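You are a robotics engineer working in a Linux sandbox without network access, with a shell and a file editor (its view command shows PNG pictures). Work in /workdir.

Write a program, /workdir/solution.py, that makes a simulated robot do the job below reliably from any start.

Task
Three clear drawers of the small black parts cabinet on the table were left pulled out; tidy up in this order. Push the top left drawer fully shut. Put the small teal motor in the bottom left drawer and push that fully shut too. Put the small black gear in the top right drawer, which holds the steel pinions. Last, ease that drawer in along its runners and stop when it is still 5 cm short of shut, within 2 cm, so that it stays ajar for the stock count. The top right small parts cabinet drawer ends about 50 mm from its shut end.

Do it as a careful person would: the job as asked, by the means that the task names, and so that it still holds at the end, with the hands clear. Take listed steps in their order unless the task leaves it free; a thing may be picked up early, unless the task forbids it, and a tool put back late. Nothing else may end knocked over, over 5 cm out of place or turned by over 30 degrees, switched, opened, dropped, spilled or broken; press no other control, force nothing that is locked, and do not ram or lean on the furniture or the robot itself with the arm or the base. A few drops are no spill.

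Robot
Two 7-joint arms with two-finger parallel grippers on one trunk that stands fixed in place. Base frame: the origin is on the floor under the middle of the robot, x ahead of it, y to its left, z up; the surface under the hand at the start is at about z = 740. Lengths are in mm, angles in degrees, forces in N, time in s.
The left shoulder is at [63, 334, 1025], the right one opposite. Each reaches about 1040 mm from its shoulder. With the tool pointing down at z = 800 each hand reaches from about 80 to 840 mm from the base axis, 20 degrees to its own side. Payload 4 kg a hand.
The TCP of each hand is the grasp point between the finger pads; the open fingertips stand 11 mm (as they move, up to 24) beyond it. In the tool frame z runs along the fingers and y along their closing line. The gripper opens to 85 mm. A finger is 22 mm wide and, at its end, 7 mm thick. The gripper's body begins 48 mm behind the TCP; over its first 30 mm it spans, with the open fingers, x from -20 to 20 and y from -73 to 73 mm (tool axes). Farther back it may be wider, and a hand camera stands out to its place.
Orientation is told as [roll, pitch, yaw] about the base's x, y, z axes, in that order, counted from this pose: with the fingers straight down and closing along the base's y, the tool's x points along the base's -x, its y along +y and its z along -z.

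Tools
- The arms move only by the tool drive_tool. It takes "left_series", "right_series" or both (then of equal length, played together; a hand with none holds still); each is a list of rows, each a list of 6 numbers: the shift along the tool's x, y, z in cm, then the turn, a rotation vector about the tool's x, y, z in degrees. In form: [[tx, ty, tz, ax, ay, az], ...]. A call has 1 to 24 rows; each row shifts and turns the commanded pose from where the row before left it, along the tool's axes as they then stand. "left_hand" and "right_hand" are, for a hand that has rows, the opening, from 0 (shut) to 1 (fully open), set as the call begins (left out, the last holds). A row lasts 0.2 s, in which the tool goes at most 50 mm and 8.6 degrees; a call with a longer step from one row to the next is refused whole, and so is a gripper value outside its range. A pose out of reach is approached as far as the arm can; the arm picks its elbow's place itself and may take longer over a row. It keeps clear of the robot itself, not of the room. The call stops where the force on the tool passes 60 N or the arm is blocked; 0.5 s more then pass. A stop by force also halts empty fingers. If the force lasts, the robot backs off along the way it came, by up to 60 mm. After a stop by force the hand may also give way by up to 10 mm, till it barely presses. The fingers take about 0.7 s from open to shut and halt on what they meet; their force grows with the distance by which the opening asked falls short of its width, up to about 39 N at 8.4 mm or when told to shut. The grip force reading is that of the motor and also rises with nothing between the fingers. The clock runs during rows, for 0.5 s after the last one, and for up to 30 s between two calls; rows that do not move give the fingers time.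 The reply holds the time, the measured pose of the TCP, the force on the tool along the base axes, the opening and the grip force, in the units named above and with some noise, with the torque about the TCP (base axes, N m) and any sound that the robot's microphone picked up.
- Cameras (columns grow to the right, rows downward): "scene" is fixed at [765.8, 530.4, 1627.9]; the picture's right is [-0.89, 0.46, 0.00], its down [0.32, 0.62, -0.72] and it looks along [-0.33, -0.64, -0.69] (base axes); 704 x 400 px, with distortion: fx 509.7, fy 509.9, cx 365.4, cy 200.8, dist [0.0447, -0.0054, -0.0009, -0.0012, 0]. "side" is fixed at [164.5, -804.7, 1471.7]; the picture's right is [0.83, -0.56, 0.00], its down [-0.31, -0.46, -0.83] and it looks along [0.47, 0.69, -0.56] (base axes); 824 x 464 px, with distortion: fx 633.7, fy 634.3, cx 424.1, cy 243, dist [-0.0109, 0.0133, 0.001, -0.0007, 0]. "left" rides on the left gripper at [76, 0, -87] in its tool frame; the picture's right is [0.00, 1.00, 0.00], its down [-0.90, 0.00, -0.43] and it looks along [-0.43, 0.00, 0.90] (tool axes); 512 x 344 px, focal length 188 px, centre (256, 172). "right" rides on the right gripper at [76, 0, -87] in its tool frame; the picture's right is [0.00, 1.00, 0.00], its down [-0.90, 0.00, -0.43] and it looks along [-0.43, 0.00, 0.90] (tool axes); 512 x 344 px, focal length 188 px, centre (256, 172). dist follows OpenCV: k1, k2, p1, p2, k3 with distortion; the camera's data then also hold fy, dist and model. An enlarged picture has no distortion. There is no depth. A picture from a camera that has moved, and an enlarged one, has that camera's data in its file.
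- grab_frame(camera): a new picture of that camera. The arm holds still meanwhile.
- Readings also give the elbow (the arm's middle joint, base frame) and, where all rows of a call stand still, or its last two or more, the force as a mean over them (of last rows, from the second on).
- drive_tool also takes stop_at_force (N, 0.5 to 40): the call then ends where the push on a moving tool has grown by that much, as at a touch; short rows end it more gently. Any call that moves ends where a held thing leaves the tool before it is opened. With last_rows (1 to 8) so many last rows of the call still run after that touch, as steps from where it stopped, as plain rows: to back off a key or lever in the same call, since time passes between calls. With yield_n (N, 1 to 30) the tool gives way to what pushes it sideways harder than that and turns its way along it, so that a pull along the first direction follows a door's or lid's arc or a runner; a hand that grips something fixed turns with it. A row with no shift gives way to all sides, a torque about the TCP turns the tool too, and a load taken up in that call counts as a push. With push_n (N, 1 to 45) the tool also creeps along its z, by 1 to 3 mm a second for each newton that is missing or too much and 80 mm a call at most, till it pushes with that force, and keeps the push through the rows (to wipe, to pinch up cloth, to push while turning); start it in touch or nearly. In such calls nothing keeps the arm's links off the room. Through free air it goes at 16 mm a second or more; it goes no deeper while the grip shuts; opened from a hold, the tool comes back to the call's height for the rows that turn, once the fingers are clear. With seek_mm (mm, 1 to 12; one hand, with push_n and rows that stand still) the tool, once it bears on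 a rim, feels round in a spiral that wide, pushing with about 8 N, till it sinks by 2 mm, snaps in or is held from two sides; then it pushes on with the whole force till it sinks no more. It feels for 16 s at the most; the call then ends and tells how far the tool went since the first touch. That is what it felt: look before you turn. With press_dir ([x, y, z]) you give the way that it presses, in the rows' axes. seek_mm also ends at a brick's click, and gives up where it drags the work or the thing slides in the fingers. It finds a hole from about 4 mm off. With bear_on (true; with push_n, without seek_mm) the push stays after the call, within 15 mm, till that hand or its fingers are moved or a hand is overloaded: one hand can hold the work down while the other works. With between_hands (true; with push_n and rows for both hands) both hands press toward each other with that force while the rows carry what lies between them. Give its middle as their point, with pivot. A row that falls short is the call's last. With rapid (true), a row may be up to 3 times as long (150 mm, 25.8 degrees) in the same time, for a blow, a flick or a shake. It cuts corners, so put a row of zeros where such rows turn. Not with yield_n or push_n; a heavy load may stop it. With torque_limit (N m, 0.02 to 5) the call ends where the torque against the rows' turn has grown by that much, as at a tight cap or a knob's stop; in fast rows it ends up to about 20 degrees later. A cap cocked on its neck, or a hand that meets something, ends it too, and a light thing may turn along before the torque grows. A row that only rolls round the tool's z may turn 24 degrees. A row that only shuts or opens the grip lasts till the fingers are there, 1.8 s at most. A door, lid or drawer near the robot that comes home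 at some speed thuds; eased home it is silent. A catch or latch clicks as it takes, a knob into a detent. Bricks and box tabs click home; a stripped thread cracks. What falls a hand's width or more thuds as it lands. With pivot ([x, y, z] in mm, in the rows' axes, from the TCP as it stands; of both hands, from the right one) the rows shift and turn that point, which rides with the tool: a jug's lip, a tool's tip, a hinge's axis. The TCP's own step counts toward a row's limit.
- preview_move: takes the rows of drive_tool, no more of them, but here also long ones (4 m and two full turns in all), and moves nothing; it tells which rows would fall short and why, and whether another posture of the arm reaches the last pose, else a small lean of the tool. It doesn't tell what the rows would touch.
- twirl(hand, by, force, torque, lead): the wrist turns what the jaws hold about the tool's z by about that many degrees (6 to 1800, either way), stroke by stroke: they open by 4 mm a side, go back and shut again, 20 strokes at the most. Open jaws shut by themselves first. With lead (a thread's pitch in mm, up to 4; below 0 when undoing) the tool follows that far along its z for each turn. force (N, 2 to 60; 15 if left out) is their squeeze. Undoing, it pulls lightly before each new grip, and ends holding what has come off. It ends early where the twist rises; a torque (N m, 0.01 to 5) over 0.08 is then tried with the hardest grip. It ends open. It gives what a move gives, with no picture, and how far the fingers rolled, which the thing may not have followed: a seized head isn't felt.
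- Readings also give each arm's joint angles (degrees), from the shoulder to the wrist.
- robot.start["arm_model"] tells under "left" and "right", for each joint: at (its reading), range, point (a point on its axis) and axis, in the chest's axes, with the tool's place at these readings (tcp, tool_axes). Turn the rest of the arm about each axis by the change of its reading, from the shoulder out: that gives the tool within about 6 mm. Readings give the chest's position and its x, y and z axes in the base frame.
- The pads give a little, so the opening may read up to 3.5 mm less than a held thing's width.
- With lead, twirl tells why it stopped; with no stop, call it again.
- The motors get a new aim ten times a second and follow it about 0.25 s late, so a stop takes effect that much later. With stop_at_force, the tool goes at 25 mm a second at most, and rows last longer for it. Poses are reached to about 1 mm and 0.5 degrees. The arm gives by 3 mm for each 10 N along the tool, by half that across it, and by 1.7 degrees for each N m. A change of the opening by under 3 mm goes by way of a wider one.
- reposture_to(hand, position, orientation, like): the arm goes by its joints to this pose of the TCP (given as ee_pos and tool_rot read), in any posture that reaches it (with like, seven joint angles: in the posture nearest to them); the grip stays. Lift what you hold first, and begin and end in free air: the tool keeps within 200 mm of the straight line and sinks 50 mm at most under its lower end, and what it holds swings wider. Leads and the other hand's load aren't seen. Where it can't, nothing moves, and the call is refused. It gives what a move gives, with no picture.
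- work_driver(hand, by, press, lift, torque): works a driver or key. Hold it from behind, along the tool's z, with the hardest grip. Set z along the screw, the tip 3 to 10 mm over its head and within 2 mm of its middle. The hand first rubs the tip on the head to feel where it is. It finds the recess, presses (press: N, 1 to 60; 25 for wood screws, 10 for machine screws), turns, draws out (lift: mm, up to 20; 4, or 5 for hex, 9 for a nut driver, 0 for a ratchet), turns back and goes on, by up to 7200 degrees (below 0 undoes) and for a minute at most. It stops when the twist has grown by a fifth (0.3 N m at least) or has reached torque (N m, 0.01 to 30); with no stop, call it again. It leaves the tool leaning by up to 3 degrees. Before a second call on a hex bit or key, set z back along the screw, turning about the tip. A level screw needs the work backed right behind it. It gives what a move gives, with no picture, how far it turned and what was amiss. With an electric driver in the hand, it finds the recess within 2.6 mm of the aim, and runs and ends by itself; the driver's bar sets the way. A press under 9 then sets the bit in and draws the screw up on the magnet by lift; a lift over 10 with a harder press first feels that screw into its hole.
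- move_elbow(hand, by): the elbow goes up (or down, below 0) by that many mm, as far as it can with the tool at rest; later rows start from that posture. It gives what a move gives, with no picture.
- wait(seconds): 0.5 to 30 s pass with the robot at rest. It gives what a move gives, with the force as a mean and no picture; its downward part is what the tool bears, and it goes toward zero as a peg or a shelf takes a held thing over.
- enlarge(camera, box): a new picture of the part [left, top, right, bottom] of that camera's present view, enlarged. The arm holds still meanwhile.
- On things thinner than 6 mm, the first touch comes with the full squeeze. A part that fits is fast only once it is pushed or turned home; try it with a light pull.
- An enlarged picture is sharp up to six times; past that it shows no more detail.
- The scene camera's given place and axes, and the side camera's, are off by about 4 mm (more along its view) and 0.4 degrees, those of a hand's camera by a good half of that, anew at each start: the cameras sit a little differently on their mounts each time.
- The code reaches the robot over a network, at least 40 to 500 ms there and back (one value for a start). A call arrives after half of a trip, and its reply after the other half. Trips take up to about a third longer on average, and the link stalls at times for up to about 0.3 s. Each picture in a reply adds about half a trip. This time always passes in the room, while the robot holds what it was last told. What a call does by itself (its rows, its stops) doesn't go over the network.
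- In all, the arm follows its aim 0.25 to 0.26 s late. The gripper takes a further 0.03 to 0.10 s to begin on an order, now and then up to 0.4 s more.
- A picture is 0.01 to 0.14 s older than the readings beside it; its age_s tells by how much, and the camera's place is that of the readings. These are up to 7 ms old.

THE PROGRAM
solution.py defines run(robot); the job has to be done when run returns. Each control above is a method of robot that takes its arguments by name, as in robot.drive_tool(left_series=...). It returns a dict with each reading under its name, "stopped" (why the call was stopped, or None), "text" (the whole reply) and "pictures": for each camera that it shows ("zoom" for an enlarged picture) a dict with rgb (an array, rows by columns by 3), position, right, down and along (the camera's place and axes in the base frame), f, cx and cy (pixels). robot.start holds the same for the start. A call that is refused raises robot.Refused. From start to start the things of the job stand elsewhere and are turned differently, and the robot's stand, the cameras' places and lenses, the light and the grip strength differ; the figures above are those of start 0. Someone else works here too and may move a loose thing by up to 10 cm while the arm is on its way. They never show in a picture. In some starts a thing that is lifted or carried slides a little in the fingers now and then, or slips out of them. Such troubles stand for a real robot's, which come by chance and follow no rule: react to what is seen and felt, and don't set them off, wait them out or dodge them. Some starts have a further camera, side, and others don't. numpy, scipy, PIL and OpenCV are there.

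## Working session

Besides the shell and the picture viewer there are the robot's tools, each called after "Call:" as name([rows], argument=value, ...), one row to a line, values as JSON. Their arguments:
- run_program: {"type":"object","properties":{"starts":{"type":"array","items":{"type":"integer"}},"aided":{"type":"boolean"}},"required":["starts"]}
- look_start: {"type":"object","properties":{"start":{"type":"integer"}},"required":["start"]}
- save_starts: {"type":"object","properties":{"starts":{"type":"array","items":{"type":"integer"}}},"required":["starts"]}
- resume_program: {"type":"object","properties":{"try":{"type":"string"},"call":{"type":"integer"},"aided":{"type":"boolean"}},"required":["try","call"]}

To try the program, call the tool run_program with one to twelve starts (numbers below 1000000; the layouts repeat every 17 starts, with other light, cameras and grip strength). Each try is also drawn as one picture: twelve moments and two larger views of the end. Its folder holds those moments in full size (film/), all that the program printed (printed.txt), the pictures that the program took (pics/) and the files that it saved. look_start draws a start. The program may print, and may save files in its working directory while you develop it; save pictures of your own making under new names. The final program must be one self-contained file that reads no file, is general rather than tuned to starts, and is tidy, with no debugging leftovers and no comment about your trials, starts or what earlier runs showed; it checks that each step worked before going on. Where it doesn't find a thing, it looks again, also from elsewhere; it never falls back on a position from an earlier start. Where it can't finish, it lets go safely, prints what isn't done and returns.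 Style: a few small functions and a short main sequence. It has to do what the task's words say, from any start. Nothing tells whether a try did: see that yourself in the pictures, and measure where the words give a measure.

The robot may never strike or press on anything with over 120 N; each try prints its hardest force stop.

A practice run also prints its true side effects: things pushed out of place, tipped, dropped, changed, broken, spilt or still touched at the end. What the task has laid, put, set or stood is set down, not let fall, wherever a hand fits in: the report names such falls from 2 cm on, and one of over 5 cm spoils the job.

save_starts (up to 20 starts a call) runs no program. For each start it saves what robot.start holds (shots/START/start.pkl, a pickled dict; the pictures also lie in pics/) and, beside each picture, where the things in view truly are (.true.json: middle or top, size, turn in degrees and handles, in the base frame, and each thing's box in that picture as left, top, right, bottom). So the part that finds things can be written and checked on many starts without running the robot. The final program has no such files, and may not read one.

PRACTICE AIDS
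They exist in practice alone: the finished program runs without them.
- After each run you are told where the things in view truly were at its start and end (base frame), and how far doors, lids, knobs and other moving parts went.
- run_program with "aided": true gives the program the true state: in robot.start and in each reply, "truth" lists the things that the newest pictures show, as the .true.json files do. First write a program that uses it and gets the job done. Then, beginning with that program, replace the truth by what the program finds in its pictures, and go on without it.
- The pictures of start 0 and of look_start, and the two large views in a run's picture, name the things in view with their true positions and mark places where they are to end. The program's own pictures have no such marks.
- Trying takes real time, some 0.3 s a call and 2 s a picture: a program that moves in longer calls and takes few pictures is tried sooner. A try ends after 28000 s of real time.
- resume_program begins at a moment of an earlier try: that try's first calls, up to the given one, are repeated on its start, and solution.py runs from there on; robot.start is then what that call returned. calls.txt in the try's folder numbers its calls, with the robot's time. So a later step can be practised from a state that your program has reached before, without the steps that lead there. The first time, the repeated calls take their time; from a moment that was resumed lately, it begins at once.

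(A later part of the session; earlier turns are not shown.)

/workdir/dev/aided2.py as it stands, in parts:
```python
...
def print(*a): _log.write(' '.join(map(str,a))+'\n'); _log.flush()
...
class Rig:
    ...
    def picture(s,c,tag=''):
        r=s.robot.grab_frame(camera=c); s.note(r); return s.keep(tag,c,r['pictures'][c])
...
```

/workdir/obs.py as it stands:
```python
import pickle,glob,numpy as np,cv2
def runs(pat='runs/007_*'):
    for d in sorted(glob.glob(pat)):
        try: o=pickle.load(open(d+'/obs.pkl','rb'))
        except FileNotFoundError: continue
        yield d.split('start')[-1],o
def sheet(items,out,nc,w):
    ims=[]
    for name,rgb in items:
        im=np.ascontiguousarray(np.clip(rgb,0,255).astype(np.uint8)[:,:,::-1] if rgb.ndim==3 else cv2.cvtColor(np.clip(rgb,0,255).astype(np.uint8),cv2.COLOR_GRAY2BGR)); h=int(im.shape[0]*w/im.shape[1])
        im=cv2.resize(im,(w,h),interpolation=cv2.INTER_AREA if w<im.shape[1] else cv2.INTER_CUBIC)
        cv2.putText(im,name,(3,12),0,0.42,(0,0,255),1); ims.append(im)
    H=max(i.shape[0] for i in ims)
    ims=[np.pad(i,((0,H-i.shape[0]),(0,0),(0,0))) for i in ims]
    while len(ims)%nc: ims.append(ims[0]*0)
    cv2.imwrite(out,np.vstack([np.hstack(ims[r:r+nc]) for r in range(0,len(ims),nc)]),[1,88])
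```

View /workdir/v/a.jpg

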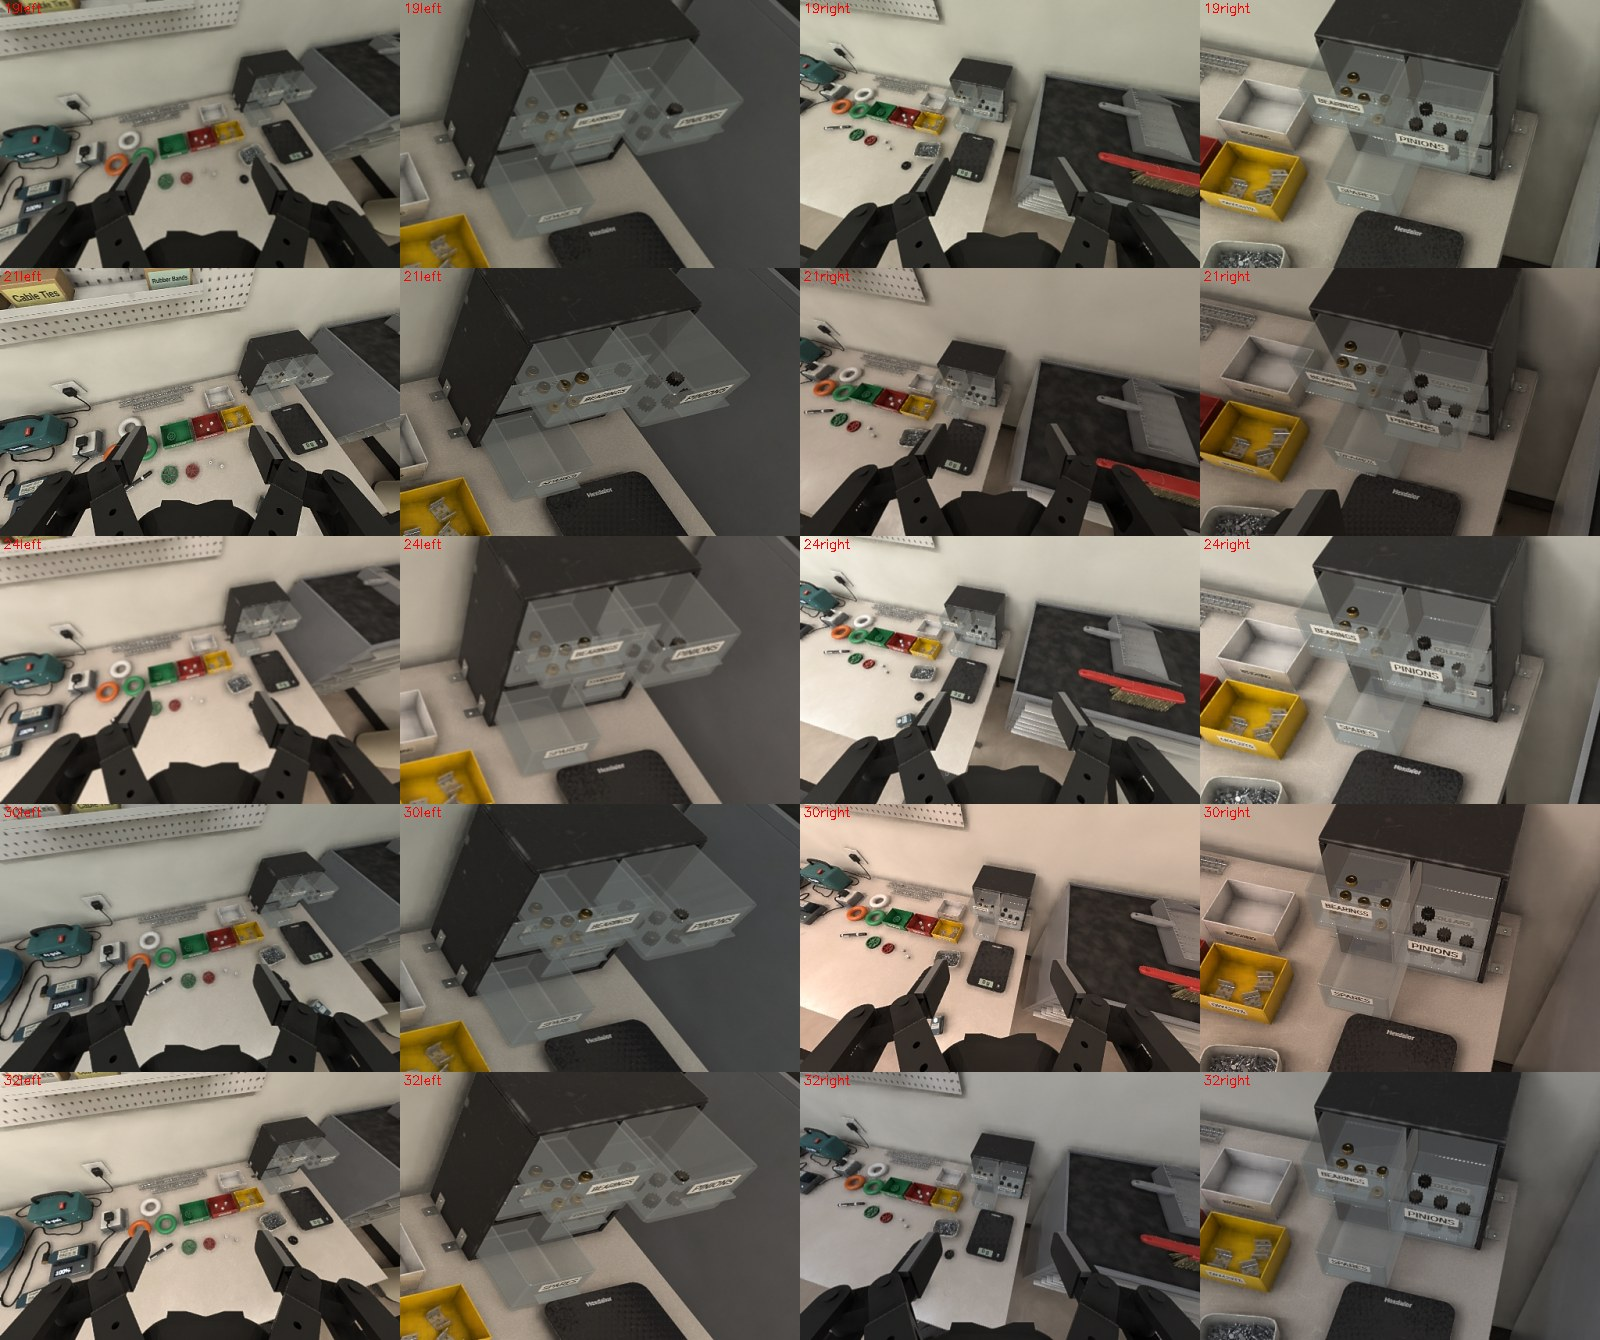

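```bash
cd /workdir; cat > vis.py <<'E'
import cv2, numpy as np
from scipy.optimize import minimize
from scipy.spatial.transform import Rotation
TABLE=740.; UP=np.array([0,0,1.])
def turn(yaw):
    c,s=np.cos(np.radians(yaw)),np.sin(np.radians(yaw))
    return np.array([[c,-s,0],[s,c,0],[0,0,1.]])
def project(picture, points):
    offset = np.asarray(points, float) - picture['position']
    depth = np.maximum(offset @ picture['along'], 1)
    x, y = offset @ picture['right'] / depth, offset @ picture['down'] / depth
    k1, k2, *_ = picture.get('dist', (0, 0))
    r = np.minimum(x * x + y * y, 1)
    gain = 1 + k1 * r + k2 * r * r
    return picture['cx'] + picture['f'] * x * gain, picture['cy'] + picture.get('fy', picture['f']) * y * gain
def sample(picture, image, points):
    u,v=(np.float32(a).reshape(-1,a.shape[-1]) for a in project(picture,points))
    return cv2.remap(image,u,v,cv2.INTER_LINEAR,borderValue=(np.nan,)*3).reshape(points.shape[:-1]+image.shape[2:])
def grid(xs,ys,z):
    return np.stack(np.broadcast_arrays(np.asarray(xs,float)[:,None],np.asarray(ys,float)[None],z),-1)
def brightness(picture):
    return np.log(np.float32(picture['rgb']).mean(2)+10)
E
python - <<'E'
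from obs import *; from vis import *
it=[]
for s,o in list(runs())[:10:2]:
    c,yaw=o['cab']
    n=0
    for b in o['obs']:
        if b['tag']=='zsurvey':
            G=grid(np.arange(220,-60,-1.),np.arange(160,-160,-1.),238)@turn(yaw).T+c
            im=np.nan_to_num(sample(b['pic'],np.float32(b['pic']['rgb']),G)); im=255*(im/255)**.7
            for x in (0,160): im[220-x,::4]=255,0,0
            for y in (119,-119): im[::4,160-y]=255,0,0
            it.append((s+b['cam'],im)); n+=1
    while n<4: it.append(('',it[-1][1]*0)); n+=1
sheet(it,'v/a.jpg',4,320)
E
```

```text
(no output)
```

View /workdir/v/a.jpg

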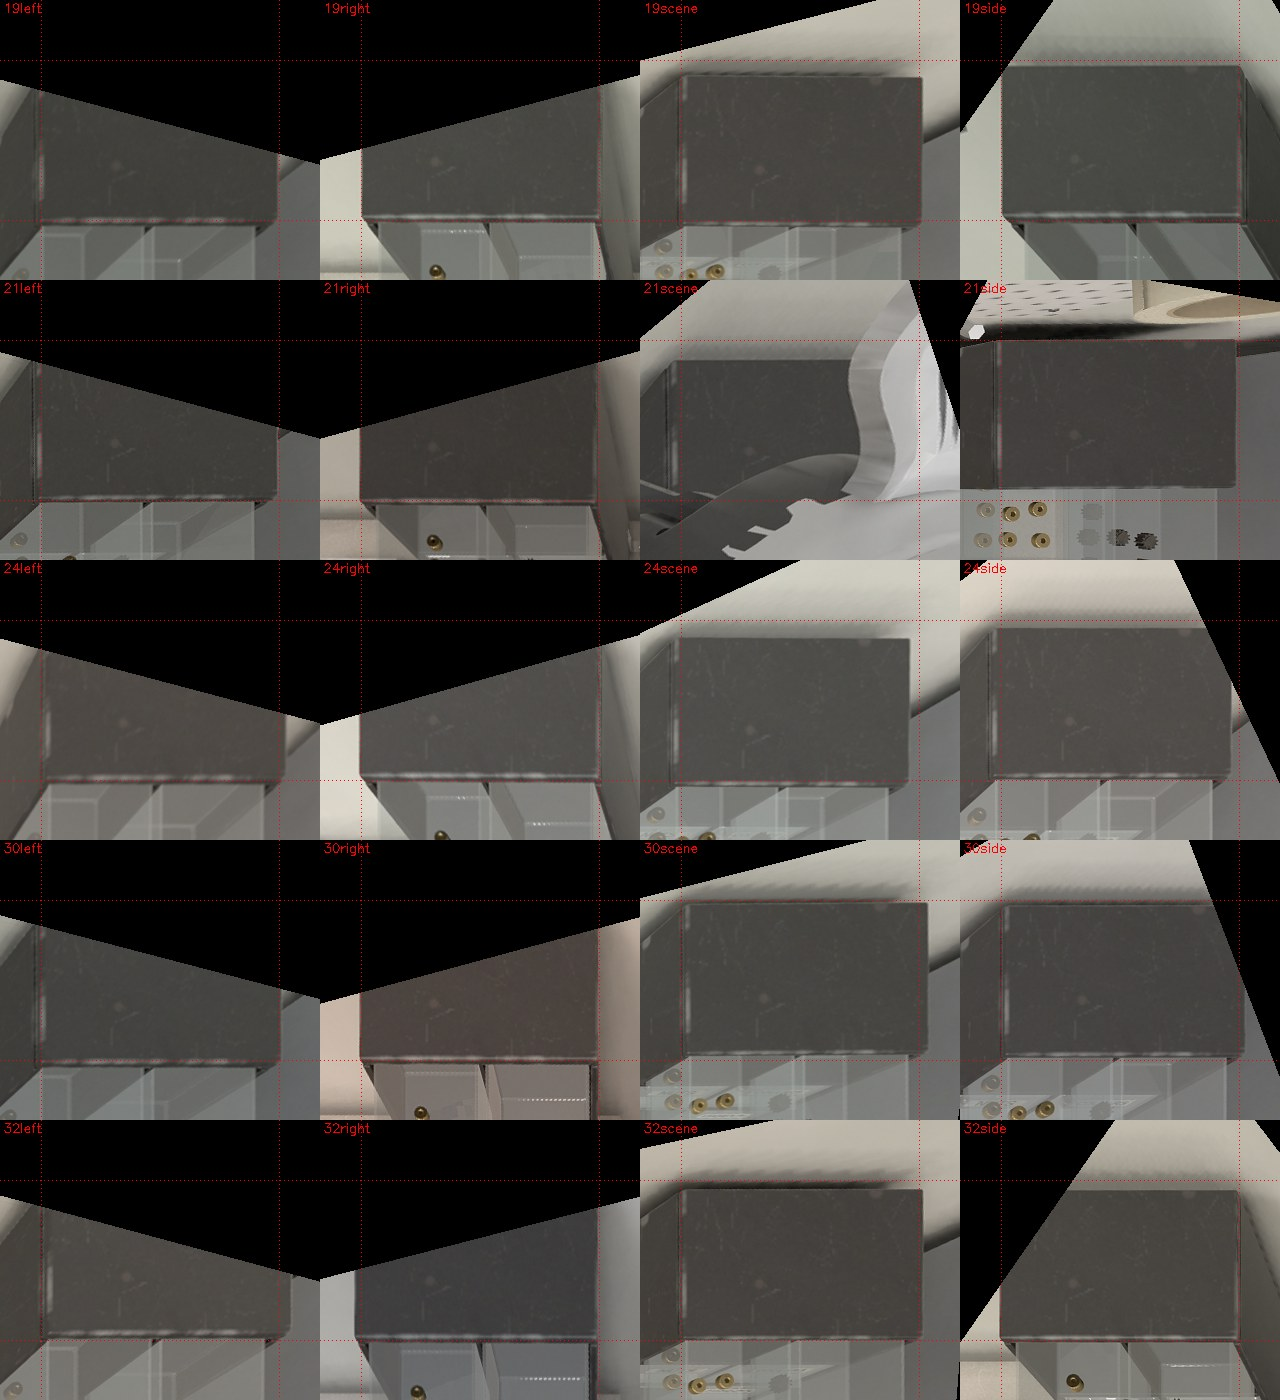

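```bash
cd /workdir; cat > t_coarse.py <<'E'
from obs import *; from vis import *
import time
def guesses(pictures,n=4):
    xs,ys=np.arange(400,1300,5.),np.arange(-900,900,5.)
    found=[]
    for yaw in range(-70,71,5):
        points=grid(xs,ys,TABLE+238)@turn(yaw).T
        score=0
        for p in pictures:
            top=sample(p,brightness(p),points)
            seen=np.isfinite(top); 
            def mean(dx,dy,lx,ly): 
                m=cv2.blur(np.nan_to_num(top,nan=1e4),(ly,lx)); m[m>7]=np.nan
                return np.roll(m,(-dx,-dy),(0,1))
            sides=[mean(17*s,0,3,41)-mean(13*s,0,3,41) for s in (1,-1)]+[mean(0,26*s,25,3)-mean(0,22*s,25,3) for s in (1,-1)]
            score=score+np.nan_to_num(np.clip(sides,-.3,.5)).sum(0)/len(pictures)
        for _ in range(n):
            i=np.unravel_index(score.argmax(),score.shape)
            found.append((score[i],points[i]-turn(yaw)@[75,0,238],yaw))
            score[max(0,i[0]-15):i[0]+15,max(0,i[1]-15):i[1]+15]=-9
    found.sort(key=lambda f:-f[0]); out=[]
    for f in found:
        if all(np.linalg.norm(f[1]-g[1])>100 for g in out): out.append(f)
    return out[:n]
if __name__=='__main__':
  for s,o in runs():
    c,yaw=o['cab']
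    pics={b['cam']:b['pic'] for b in o['obs'] if b['tag']=='survey'}
    for use in (list(pics),['left','right'],['left'],['right']):
        t=time.time(); g=guesses([pics[k] for k in use])
        print(s,len(use),[(round(float(a),2),(b-c)[:2].round().astype(int).tolist(),y-round(yaw)) for a,b,y in g[:2]],round(time.time()-t,1),end=' ;')
    print()
E
python t_coarse.py
```

```text
19 4 [(1.43, [5, 0], 0), (0.82, [-319, 203], 10)] 0.8 ;19 2 [(1.69, [5, 0], 0), (1.04, [95, 54], -70)] 0.3 ;19 1 [(1.63, [-397, 169], 40), (1.49, [5, 0], 0)] 0.2 ;19 1 [(1.94, [10, 0], 0), (1.57, [-365, -35], 0)] 0.2 ;
20 4 [(1.31, [10, 5], 0), (0.91, [1, -412], 30)] 0.8 ;20 2 [(1.63, [5, 5], 0), (1.13, [-305, 250], -20)] 0.3 ;20 1 [(1.79, [-346, 178], 30), (1.53, [-274, 752], -10)] 0.2 ;20 1 [(1.9, [10, 0], 0), (1.85, [-322, -135], 10)] 0.2 ;
21 4 [(1.24, [0, -8], 5), (0.85, [105, 37], -70)] 0.9 ;21 2 [(1.72, [5, 0], 0), (1.1, [-305, 241], -15)] 0.3 ;21 1 [(1.93, [-334, 199], 5), (1.67, [-275, 747], -10)] 0.2 ;21 1 [(1.96, [5, 5], 0), (1.89, [-323, -130], 10)] 0.2 ;
23 4 [(1.41, [10, -5], 0), (0.76, [-310, 182], 30)] 0.8 ;23 2 [(1.66, [10, 5], 0), (1.03, [-15, -380], 0)] 0.4 ;23 1 [(1.67, [-383, 183], 20), (1.52, [5, -10], 0)] 0.2 ;23 1 [(1.94, [10, 5], 0), (1.69, [-380, -60], 20)] 0.2 ;
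24 4 [(1.52, [5, 5], 0), (0.98, [-20, -375], 0)] 0.9 ;24 2 [(1.63, [10, -5], 0), (1.02, [-20, -390], 0)] 0.4 ;24 1 [(1.56, [5, -10], 0), (1.5, [-479, 115], 35)] 0.2 ;24 1 [(1.77, [10, 0], 0), (1.38, [-392, -64], 10)] 0.2 ;
27 4 [(1.6, [5, -5], 0), (0.9, [-403, 144], 25)] 0.8 ;27 2 [(1.65, [0, 0], 0), (1.12, [-362, 228], -15)] 0.3 ;27 1 [(1.6, [0, -5], 0), (1.5, [-496, 128], 30)] 0.2 ;27 1 [(1.73, [0, 0], 0), (1.53, [-372, -39], -10)] 0.2 ;
30 4 [(1.54, [5, -5], 0), (0.91, [-13, 114], 20)] 0.8 ;30 2 [(1.68, [0, -5], 0), (1.16, [-344, 278], -15)] 0.3 ;30 1 [(1.67, [-421, 832], -5), (1.52, [-358, 255], -10)] 0.2 ;30 1 [(1.95, [0, 0], 0), (1.77, [-365, 5], 0)] 0.2 ;
31 4 [(1.25, [6, -12], 5), (0.94, [-293, -562], -5)] 0.8 ;31 2 [(1.45, [4, 19], -5), (1.14, [-33, -368], 55)] 0.3 ;31 1 [(2.0, [0, 5], 0), (1.88, [-317, 325], -15)] 0.2 ;31 1 [(1.39, [-353, -160], -10), (1.36, [-33, -368], 55)] 0.2 ;
32 4 [(1.51, [5, -5], 0), (0.87, [-15, -383], -5)] 0.8 ;32 2 [(1.56, [5, -5], 0), (1.01, [-20, -390], 0)] 0.3 ;32 1 [(1.57, [-421, 832], -5), (1.51, [-354, 249], -10)] 0.2 ;32 1 [(1.95, [5, 0], 0), (1.79, [-375, -11], 10)] 0.2 ;
33 4 [(1.5, [5, -10], 0), (1.0, [-13, 125], 20)] 0.8 ;33 2 [(1.7, [5, -5], 0), (1.18, [-327, 285], -15)] 0.3 ;33 1 [(1.84, [-369, 907], -5), (1.51, [-304, 778], 55)] 0.2 ;33 1 [(2.0, [5, -5], 0), (1.84, [-350, 20], 0)] 0.2 ;
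```

```bash
cd /workdir; cat > t_label.py <<'E'
from obs import *; from vis import *
import time,sys
LABELS={'top left':(57,215),'bottom left':(57,60),'top right':(-57,215),'a':(-57,60),'b':(57,137.5),'c':(-57,137.5)}
JOB=list(LABELS)[:3]
def outline(grow):
    w,h=30.75+grow,7+grow
    along,across=np.linspace(-27,27,8),np.linspace(-5,5,8)
    return np.array([[(0,y,s*h) for y in along] for s in (1,-1)]+[[(0,s*w,z) for z in across] for s in (1,-1)])
def label_score(p,img,centres,yaw,band):
    inner,outer=(sample(p,img,(centres[...,None,:]+outline(g).reshape(-1,3)@turn(yaw).T).reshape(len(centres),-1,3)).reshape(*centres.shape[:-1],4,8) for g in (-band,band))
    c=np.nan_to_num(inner-outer).mean(-1)
    return (c.mean(-1)+c.min(-1))/2
def fit(p,o,yaw):
    img=brightness(p)
    for step,band in ((2,1.3),(.5,.8)):
        best=None
        dy=step*np.arange(-12,13) if step>1 else step*np.arange(-5,6)
        dx=np.arange(-150,30,step)
        for a in yaw+step*np.arange(-4,5):
            S={d:label_score(p,img,grid(dx,dy+y,z)@turn(a).T+o,a,band) for d,(y,z) in LABELS.items()}
            shut=sum(S[d] for d in LABELS if d not in JOB); shut[dx<-12*step]=-9; shut[dx>12*step]=-9
            total=shut+sum(S[d].max(0) for d in JOB)
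            i,j=np.unravel_index(total.argmax(),total.shape)
            if best is None or total[i,j]>best[0]:
                best=(total[i,j],o+turn(a)@[dx[i],dy[j],0],a,{d:dx[i]-dx[S[d][:,j].argmax()] for d in JOB},[round(float(S[d][:,j].max() if d in JOB else S[d][i,j]),2) for d in LABELS])
        _,o,yaw,op,q=best
    return o,yaw,op,q
if __name__=='__main__':
  rng=np.random.default_rng(0)
  for s,o in runs():
    c,yaw=o['cab']
    for b in o['obs']:
        if b['tag']==sys.argv[1] and b['cam'] in('left','right'):
            t=time.time(); r=fit(b['pic'],c+[*rng.uniform(-12,12,2),0],yaw+rng.uniform(-5,5))
            tr=[b['truth'][d+' small parts cabinet drawer']['now'] for d in JOB]
            print(s,b['cam'],(r[0]-c)[:2].round(1),round(r[1]-yaw,1),[float(r[2][d]) for d in JOB],np.round(tr),r[3],round(time.time()-t,1))
E
python t_label.py zclose; python t_label.py zsurvey
```

```text
19 right [-9.4  2.2] 1.4 [65.0, 97.0, 99.0] [ 80. 110. 110.] [0.43, 0.14, 0.28, 0.05, 0.02, -0.01] 0.8
19 right [2.9 0.6] 0.1 [-1.0, 110.5, 110.5] [ -0. 110. 110.] [0.43, 0.21, 0.3, 0.28, 0.44, -0.16] 0.8
19 right [3.6 0.5] 0.4 [-1.5, 0.0, 111.0] [ -0.  -0. 109.] [0.38, 0.41, 0.31, 0.19, 0.42, -0.05] 0.9
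19 right [2.8 0.2] 0.0 [-1.0, 0.5, 50.0] [-0. -0. 50.] [0.36, 0.33, 0.32, 0.37, 0.37, 0.05] 0.9
20 right [ 18.6 -21.7] -1.2 [-20.5, 1.5, 121.0] [ 80. 110. 110.] [0.25, 0.2, 0.18, 0.08, 0.09, 0.05] 0.8
20 right [ 3.6 23.9] -0.6 [-3.5, -21.5, 107.5] [ -0. 110. 110.] [0.36, 0.09, 0.31, 0.2, 0.17, 0.12] 0.8
20 right [6.2 2.1] 0.8 [-2.0, 1.5, 113.0] [ -0.  -0. 110.] [0.33, 0.35, 0.2, -0.06, 0.35, -0.04] 0.8
20 right [4.5 2. ] -0.0 [-2.0, 0.5, 47.0] [-0. -0. 48.] [0.29, 0.38, 0.15, 0.14, 0.38, 0.03] 0.9
21 right [ 8.7 19.6] -0.5 [-4.0, 1.5, 126.0] [ 80. 110. 110.] [0.11, 0.13, 0.43, 0.13, 0.02, 0.33] 0.6
21 right [-8.3 20.1] -0.5 [-20.0, -15.0, 109.5] [ -0. 110. 110.] [0.31, 0.14, 0.4, 0.11, 0.1, 0.1] 0.6
21 right [-7.5 -5.2] -0.1 [-20.0, -1.5, 110.5] [ -0.  -0. 110.] [0.18, 0.41, 0.13, 0.01, 0.37, 0.05] 0.6
21 right [-6.7 -4.9] 0.1 [6.5, -1.5, 53.5] [-0. -0. 49.] [0.18, 0.46, 0.13, 0.05, 0.31, 0.01] 0.6
23 right [-25.8   4.2] 1.3 [49.0, 83.5, 92.0] [ 80. 110. 110.] [0.2, 0.18, 0.11, 0.06, 0.01, 0.01] 0.8
23 right [ 3.7 24.6] 0.2 [-2.5, -19.0, 111.5] [ -0. 110. 110.] [0.27, 0.08, 0.28, 0.07, 0.17, 0.12] 0.8
23 right [2.2 2.1] 0.4 [70.0, 1.0, 111.0] [ -0.  -0. 110.] [0.18, 0.31, 0.17, 0.05, 0.23, -0.02] 0.8
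23 right [2.5 2.1] 0.2 [69.5, 1.0, 57.5] [-0. -0. 48.] [0.18, 0.31, 0.1, 0.07, 0.26, 0.03] 0.9
24 right [11.3  0. ] -0.1 [88.0, 119.0, 119.5] [ 80. 110. 110.] [0.45, 0.22, 0.34, 0.06, -0.01, 0.02] 0.6
24 right [2.2 0.5] 0.1 [-1.0, 110.0, 110.0] [ -0. 110. 110.] [0.4, 0.18, 0.36, 0.27, 0.39, -0.21] 0.6
24 right [2.1 0.1] 0.0 [-0.5, 0.5, 109.5] [ -0.  -0. 110.] [0.37, 0.35, 0.39, 0.28, 0.4, -0.12] 0.6
24 right [1.7 0.1] 0.0 [-1.0, 0.0, 49.5] [-0. -0. 50.] [0.4, 0.38, 0.41, 0.35, 0.4, 0.06] 0.6
27 right [  7.2 -27.8] -0.1 [-7.5, -1.5, 123.5] [ 80. 110. 110.] [0.34, 0.18, 0.21, 0.16, 0.25, -0.03] 0.6
27 right [ -5.2 -26.8] 0.2 [82.5, -14.5, 111.0] [ -0. 110. 110.] [0.38, 0.27, 0.25, 0.11, 0.56, 0.05] 0.6
27 right [-5.  -5.4] -0.8 [-21.0, -1.0, 110.0] [ -0.  -0. 110.] [0.22, 0.47, 0.24, -0.01, 0.36, -0.02] 0.6
27 right [-4.9 -5.4] -0.2 [64.0, -1.0, 30.0] [-0. -0. 50.] [0.2, 0.43, 0.16, 0.05, 0.47, 0.01] 0.6
30 right [-1.4 -0.6] -0.0 [79.5, 109.0, 109.0] [ 80. 110. 110.] [0.54, 0.31, 0.49, 0.39, -0.03, -0.02] 0.6
30 right [-1.4 -0.6] -0.0 [0.0, 109.0, 109.0] [ -0. 110. 110.] [0.48, 0.26, 0.5, 0.45, 0.52, -0.01] 0.6
30 right [-1.2 -1.1] -0.4 [1.0, 0.5, 109.0] [ -0.  -0. 110.] [0.53, 0.61, 0.52, 0.39, 0.59, -0.33] 0.6
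30 right [-1.1 -0.8] -0.1 [-0.5, 0.0, 50.5] [-0. -0. 51.] [0.49, 0.62, 0.54, 0.49, 0.54, 0.05] 0.6
31 left [4.  1.6] -0.4 [81.5, 111.0, 111.5] [ 80. 110. 110.] [0.58, 0.3, 0.44, 0.47, -0.02, -0.02] 0.9
31 left [4.3 1.7] -0.2 [1.5, 111.0, 111.5] [ -0. 110. 110.] [0.52, 0.32, 0.45, 0.51, 0.39, -0.1] 0.9
31 left [3.6 2.3] 0.1 [-0.5, -0.5, 111.0] [ -0.  -0. 110.] [0.55, 0.6, 0.45, 0.46, 0.51, -0.05] 0.9
31 left [3.8 2. ] 0.1 [0.5, 0.0, 50.5] [-0. -0. 50.] [0.51, 0.6, 0.51, 0.53, 0.52, 0.09] 0.9
32 right [11.6 23.8] -0.1 [87.0, -9.0, 118.5] [ 80. 110. 110.] [0.15, 0.1, 0.36, 0.19, 0.0, 0.12] 0.6
32 right [ 5.3 24.4] 3.3 [-5.0, -19.0, 13.5] [ -0. 110. 110.] [0.22, 0.07, 0.19, 0.15, 0.18, 0.09] 0.6
32 right [ 5.8 24.6] 4.2 [-6.0, 2.5, 12.5] [ -0.  -0. 110.] [0.27, 0.32, 0.18, 0.14, 0.21, 0.09] 0.5
32 right [ 1.1 24.1] -0.2 [-8.5, 1.5, 43.5] [-0. -0. 48.] [0.23, 0.35, 0.27, 0.1, 0.14, 0.12] 0.5
33 right [-9.4 -0.9] 1.1 [66.5, 97.0, 98.5] [ 80. 110. 110.] [0.5, 0.24, 0.36, 0.05, 0.01, -0.03] 0.5
33 right [ 2.8 -2.5] 0.2 [0.5, 110.5, 109.5] [ -0. 110. 110.] [0.39, 0.22, 0.39, 0.25, 0.39, -0.18] 0.5
33 right [ 2.7 -2.2] 0.3 [0.5, 0.0, 109.5] [ -0.  -0. 110.] [0.47, 0.36, 0.39, 0.23, 0.43, -0.07] 0.5
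33 right [ 2.5 -2.4] 0.2 [0.5, 0.0, 49.0] [-0. -0. 50.] [0.46, 0.39, 0.45, 0.31, 0.44, 0.05] 0.5
19 left [-1.2  0. ] -0.1 [79.5, 109.5, 109.5] [ 80. 110. 110.] [0.23, 0.11, 0.2, 0.06, 0.04, 0.02] 0.8
19 right [2.4 0. ] 0.1 [80.0, 110.0, 110.0] [ 80. 110. 110.] [0.29, 0.12, 0.29, 0.09, 0.02, 0.14] 0.8
20 left [25.   3.4] -0.6 [104.5, 134.0, 133.5] [ 80. 110. 110.] [0.23, 0.09, 0.17, 0.01, 0.06, 0.01] 0.8
20 right [-12.    2.7] 1.0 [65.5, -20.5, 98.5] [ 80. 110. 110.] [0.21, 0.06, 0.18, 0.0, 0.01, 0.06] 0.8
21 left [11.   0.8] -0.2 [89.5, 119.5, 118.5] [ 80. 110. 110.] [0.4, 0.18, 0.33, 0.12, 0.0, -0.01] 0.5
21 right [-1.8  5.3] 0.4 [78.0, 108.5, 109.0] [ 80. 110. 110.] [0.21, 0.08, 0.28, 0.09, -0.02, 0.16] 0.5
23 left [-5.9 -6.4] -1.2 [72.0, 102.5, 100.5] [ 80. 110. 110.] [0.32, 0.16, 0.27, 0.02, 0.01, 0.03] 0.8
23 right [3.9 5.5] 0.5 [80.0, 111.0, 111.0] [ 80. 110. 110.] [0.15, 0.1, 0.25, 0.05, 0.02, 0.1] 0.8
24 left [ 2.2 -6.8] -0.5 [81.0, 111.0, 110.5] [ 80. 110. 110.] [0.22, 0.1, 0.19, 0.13, -0.03, 0.03] 0.6
24 right [3.6 2.8] 0.5 [79.5, 110.0, 111.0] [ 80. 110. 110.] [0.29, 0.12, 0.31, 0.07, 0.02, 0.09] 0.6
27 left [-13.   -3.2] -1.1 [68.0, 98.0, 97.0] [ 80. 110. 110.] [0.33, 0.21, 0.35, 0.07, 0.07, -0.03] 0.6
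27 right [-7.7  1.1] -0.4 [74.5, 103.5, 104.5] [ 80. 110. 110.] [0.34, 0.16, 0.5, 0.02, 0.0, 0.07] 0.6
30 left [23.3 -4.3] -1.2 [107.0, 137.5, 135.0] [ 80. 110. 110.] [0.27, 0.15, 0.27, -0.0, 0.04, -0.0] 0.6
30 right [-14.9   2.2] 0.2 [63.5, 94.5, 94.5] [ 80. 110. 110.] [0.32, 0.14, 0.38, -0.0, 0.06, 0.07] 0.5
31 left [-17.8   0.4] -0.6 [64.0, 93.5, 93.0] [ 80. 110. 110.] [0.4, 0.25, 0.41, 0.01, 0.02, 0.02] 0.8
31 right [7.  3.5] -0.3 [80.5, 111.5, 110.5] [ 80. 110. 110.] [0.12, 0.06, 0.21, 0.2, 0.03, 0.07] 0.8
32 left [ 6.7 -9.9] -0.6 [82.0, -25.0, 111.5] [ 80. 110. 110.] [0.31, 0.14, 0.24, 0.1, -0.03, 0.02] 0.5
32 right [13.3  8.1] 2.1 [91.0, 127.5, 125.5] [ 80. 110. 110.] [0.15, 0.04, 0.25, 0.01, 0.06, 0.03] 0.5
33 left [12.6 -5. ] -1.0 [89.5, 119.5, 118.0] [ 80. 110. 110.] [0.2, 0.1, 0.14, 0.01, 0.01, 0.02] 0.5
33 right [33.1 -0.6] 0.0 [112.5, 142.5, 142.5] [ 80. 110. 110.] [0.25, 0.11, 0.3, 0.04, 0.04, 0.0] 0.5
```

```bash
cd /workdir; python - <<'E'
from obs import *; from t_label import *
it=[];big=[]
for s,o in runs():
    if s not in ('20','21','23','27','32','30','31'): continue
    c,yaw=o['cab']
    bs=[b for b in o['obs'] if b['tag']=='zclose']
    for b in (bs[0],bs[3]):
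      for d,(y,z) in LABELS.items():
        op=b['truth'][d+' small parts cabinet drawer']['now'] if d in JOB else 0
        G=grid(np.arange(20,-20,-1/3),np.arange(45,-45,-1/3),0); P=np.stack([G[...,2]-op,G[...,1]+y,G[...,0]+z],-1)@turn(yaw).T+c
        im=np.nan_to_num(sample(b['pic'],np.float32(b['pic']['rgb']),P))
        for zz in (7,-7):
            for yy in (30.75,-30.75): cv2.circle(im,(int((45-yy)*3),int((20-zz)*3)),1,(255,0,0),-1)
        it.append((s,im))
sheet(it,'v/a.jpg',6,260)
E
```

```text
(no output)
```

View /workdir/v/a.jpg

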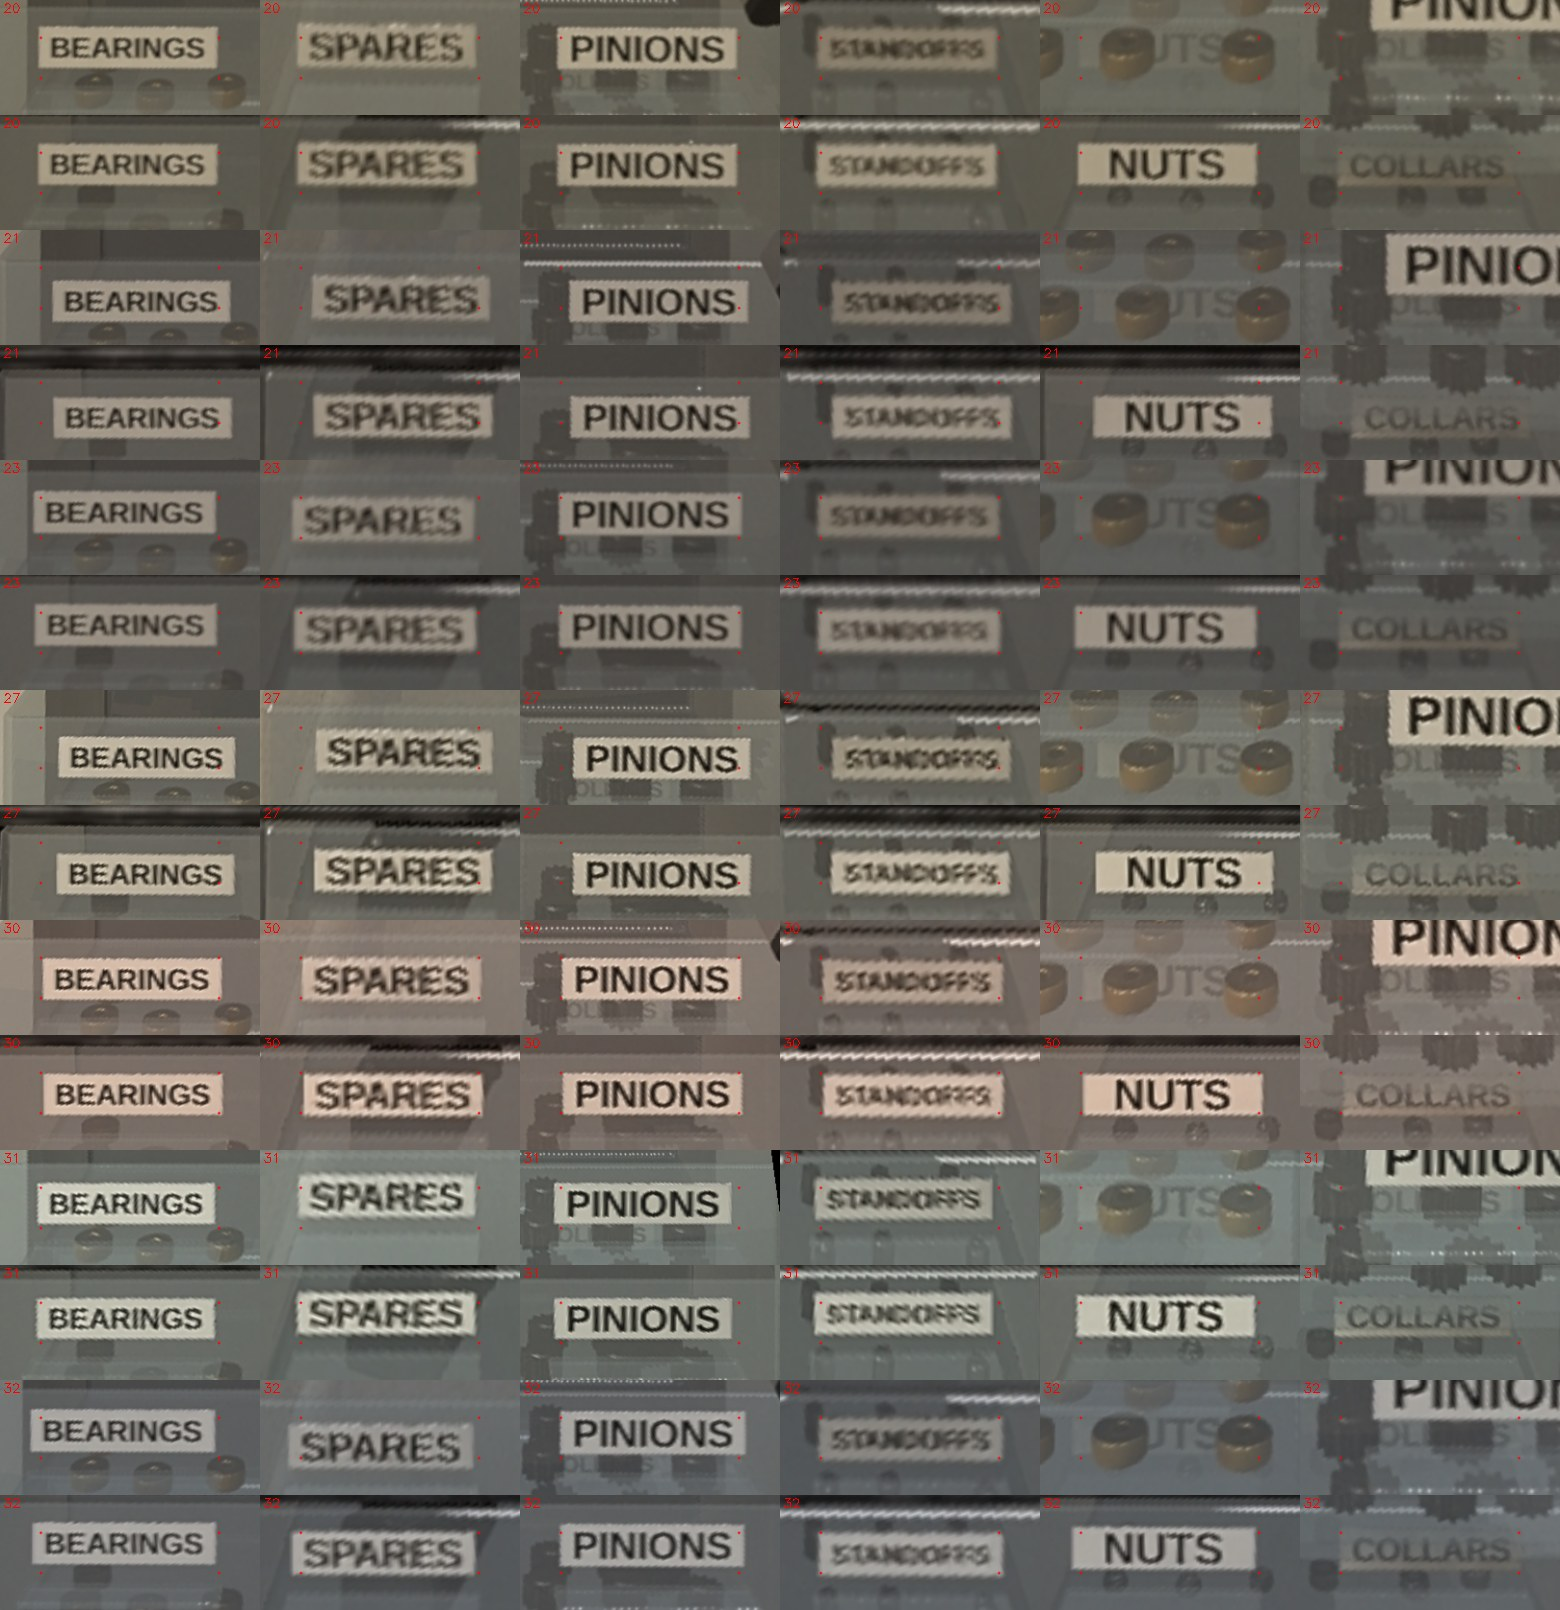

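```bash
cd /workdir; python - <<'E'
from obs import *; from vis import *
it=[]
for s,o in runs():
    if s not in ('21','27','30','20'): continue
    bs=[b for b in o['obs'] if b['cam']=='right' and b['tag'] in('park','survey','close')][:3]
    im=np.max([b['pic']['rgb'] for b in bs],0); b=bs[0]; tip,R=b['pose']; tcp=tip-23*R[:,2]
    k=5; big=cv2.resize(im,None,fx=k,fy=k,interpolation=cv2.INTER_CUBIC); big=(255*(big/255)**.7).astype(np.uint8)
    for sy in (1,-1):
        for P in ([11,42.5,11],[11,49.5,11],[-11,42.5,11],[-11,42.5,-26],[11,49.5,-26],[11,42.5,-26]):
            u,v=project(b['pic'],tcp+R@(np.array(P)*[1,sy,1])); cv2.circle(big,(int((u+.5)*k),int((v+.5)*k)),3,(255,0,0),-1)
    it.append((s,big[180*k:290*k,110*k:402*k])); print(R.T@(b['pic']['position']-tcp),b['pic']['cx'],b['pic']['cy'],b['pic']['f'],list(b['pic']))
sheet(it,'v/a.jpg',1,1200)
E
```

```text
[ 74.99989214  -0.14328445 -87.40003231] 256.0 172.0 188.1 ['position', 'right', 'down', 'along', 'f', 'cx', 'cy', 'age_s', 'rgb']
[ 75.80093446  -0.59407476 -87.59809022] 256.0 172.0 188.1 ['position', 'right', 'down', 'along', 'f', 'cx', 'cy', 'age_s', 'rgb']
[ 75.20093266  -0.46875039 -86.2       ] 256.0 172.0 188.1 ['position', 'right', 'down', 'along', 'f', 'cx', 'cy', 'age_s', 'rgb']
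[ 76.25440428   0.91486741 -87.2687736 ] 256.0 172.0 188.1 ['position', 'right', 'down', 'along', 'f', 'cx', 'cy', 'age_s', 'rgb']
```

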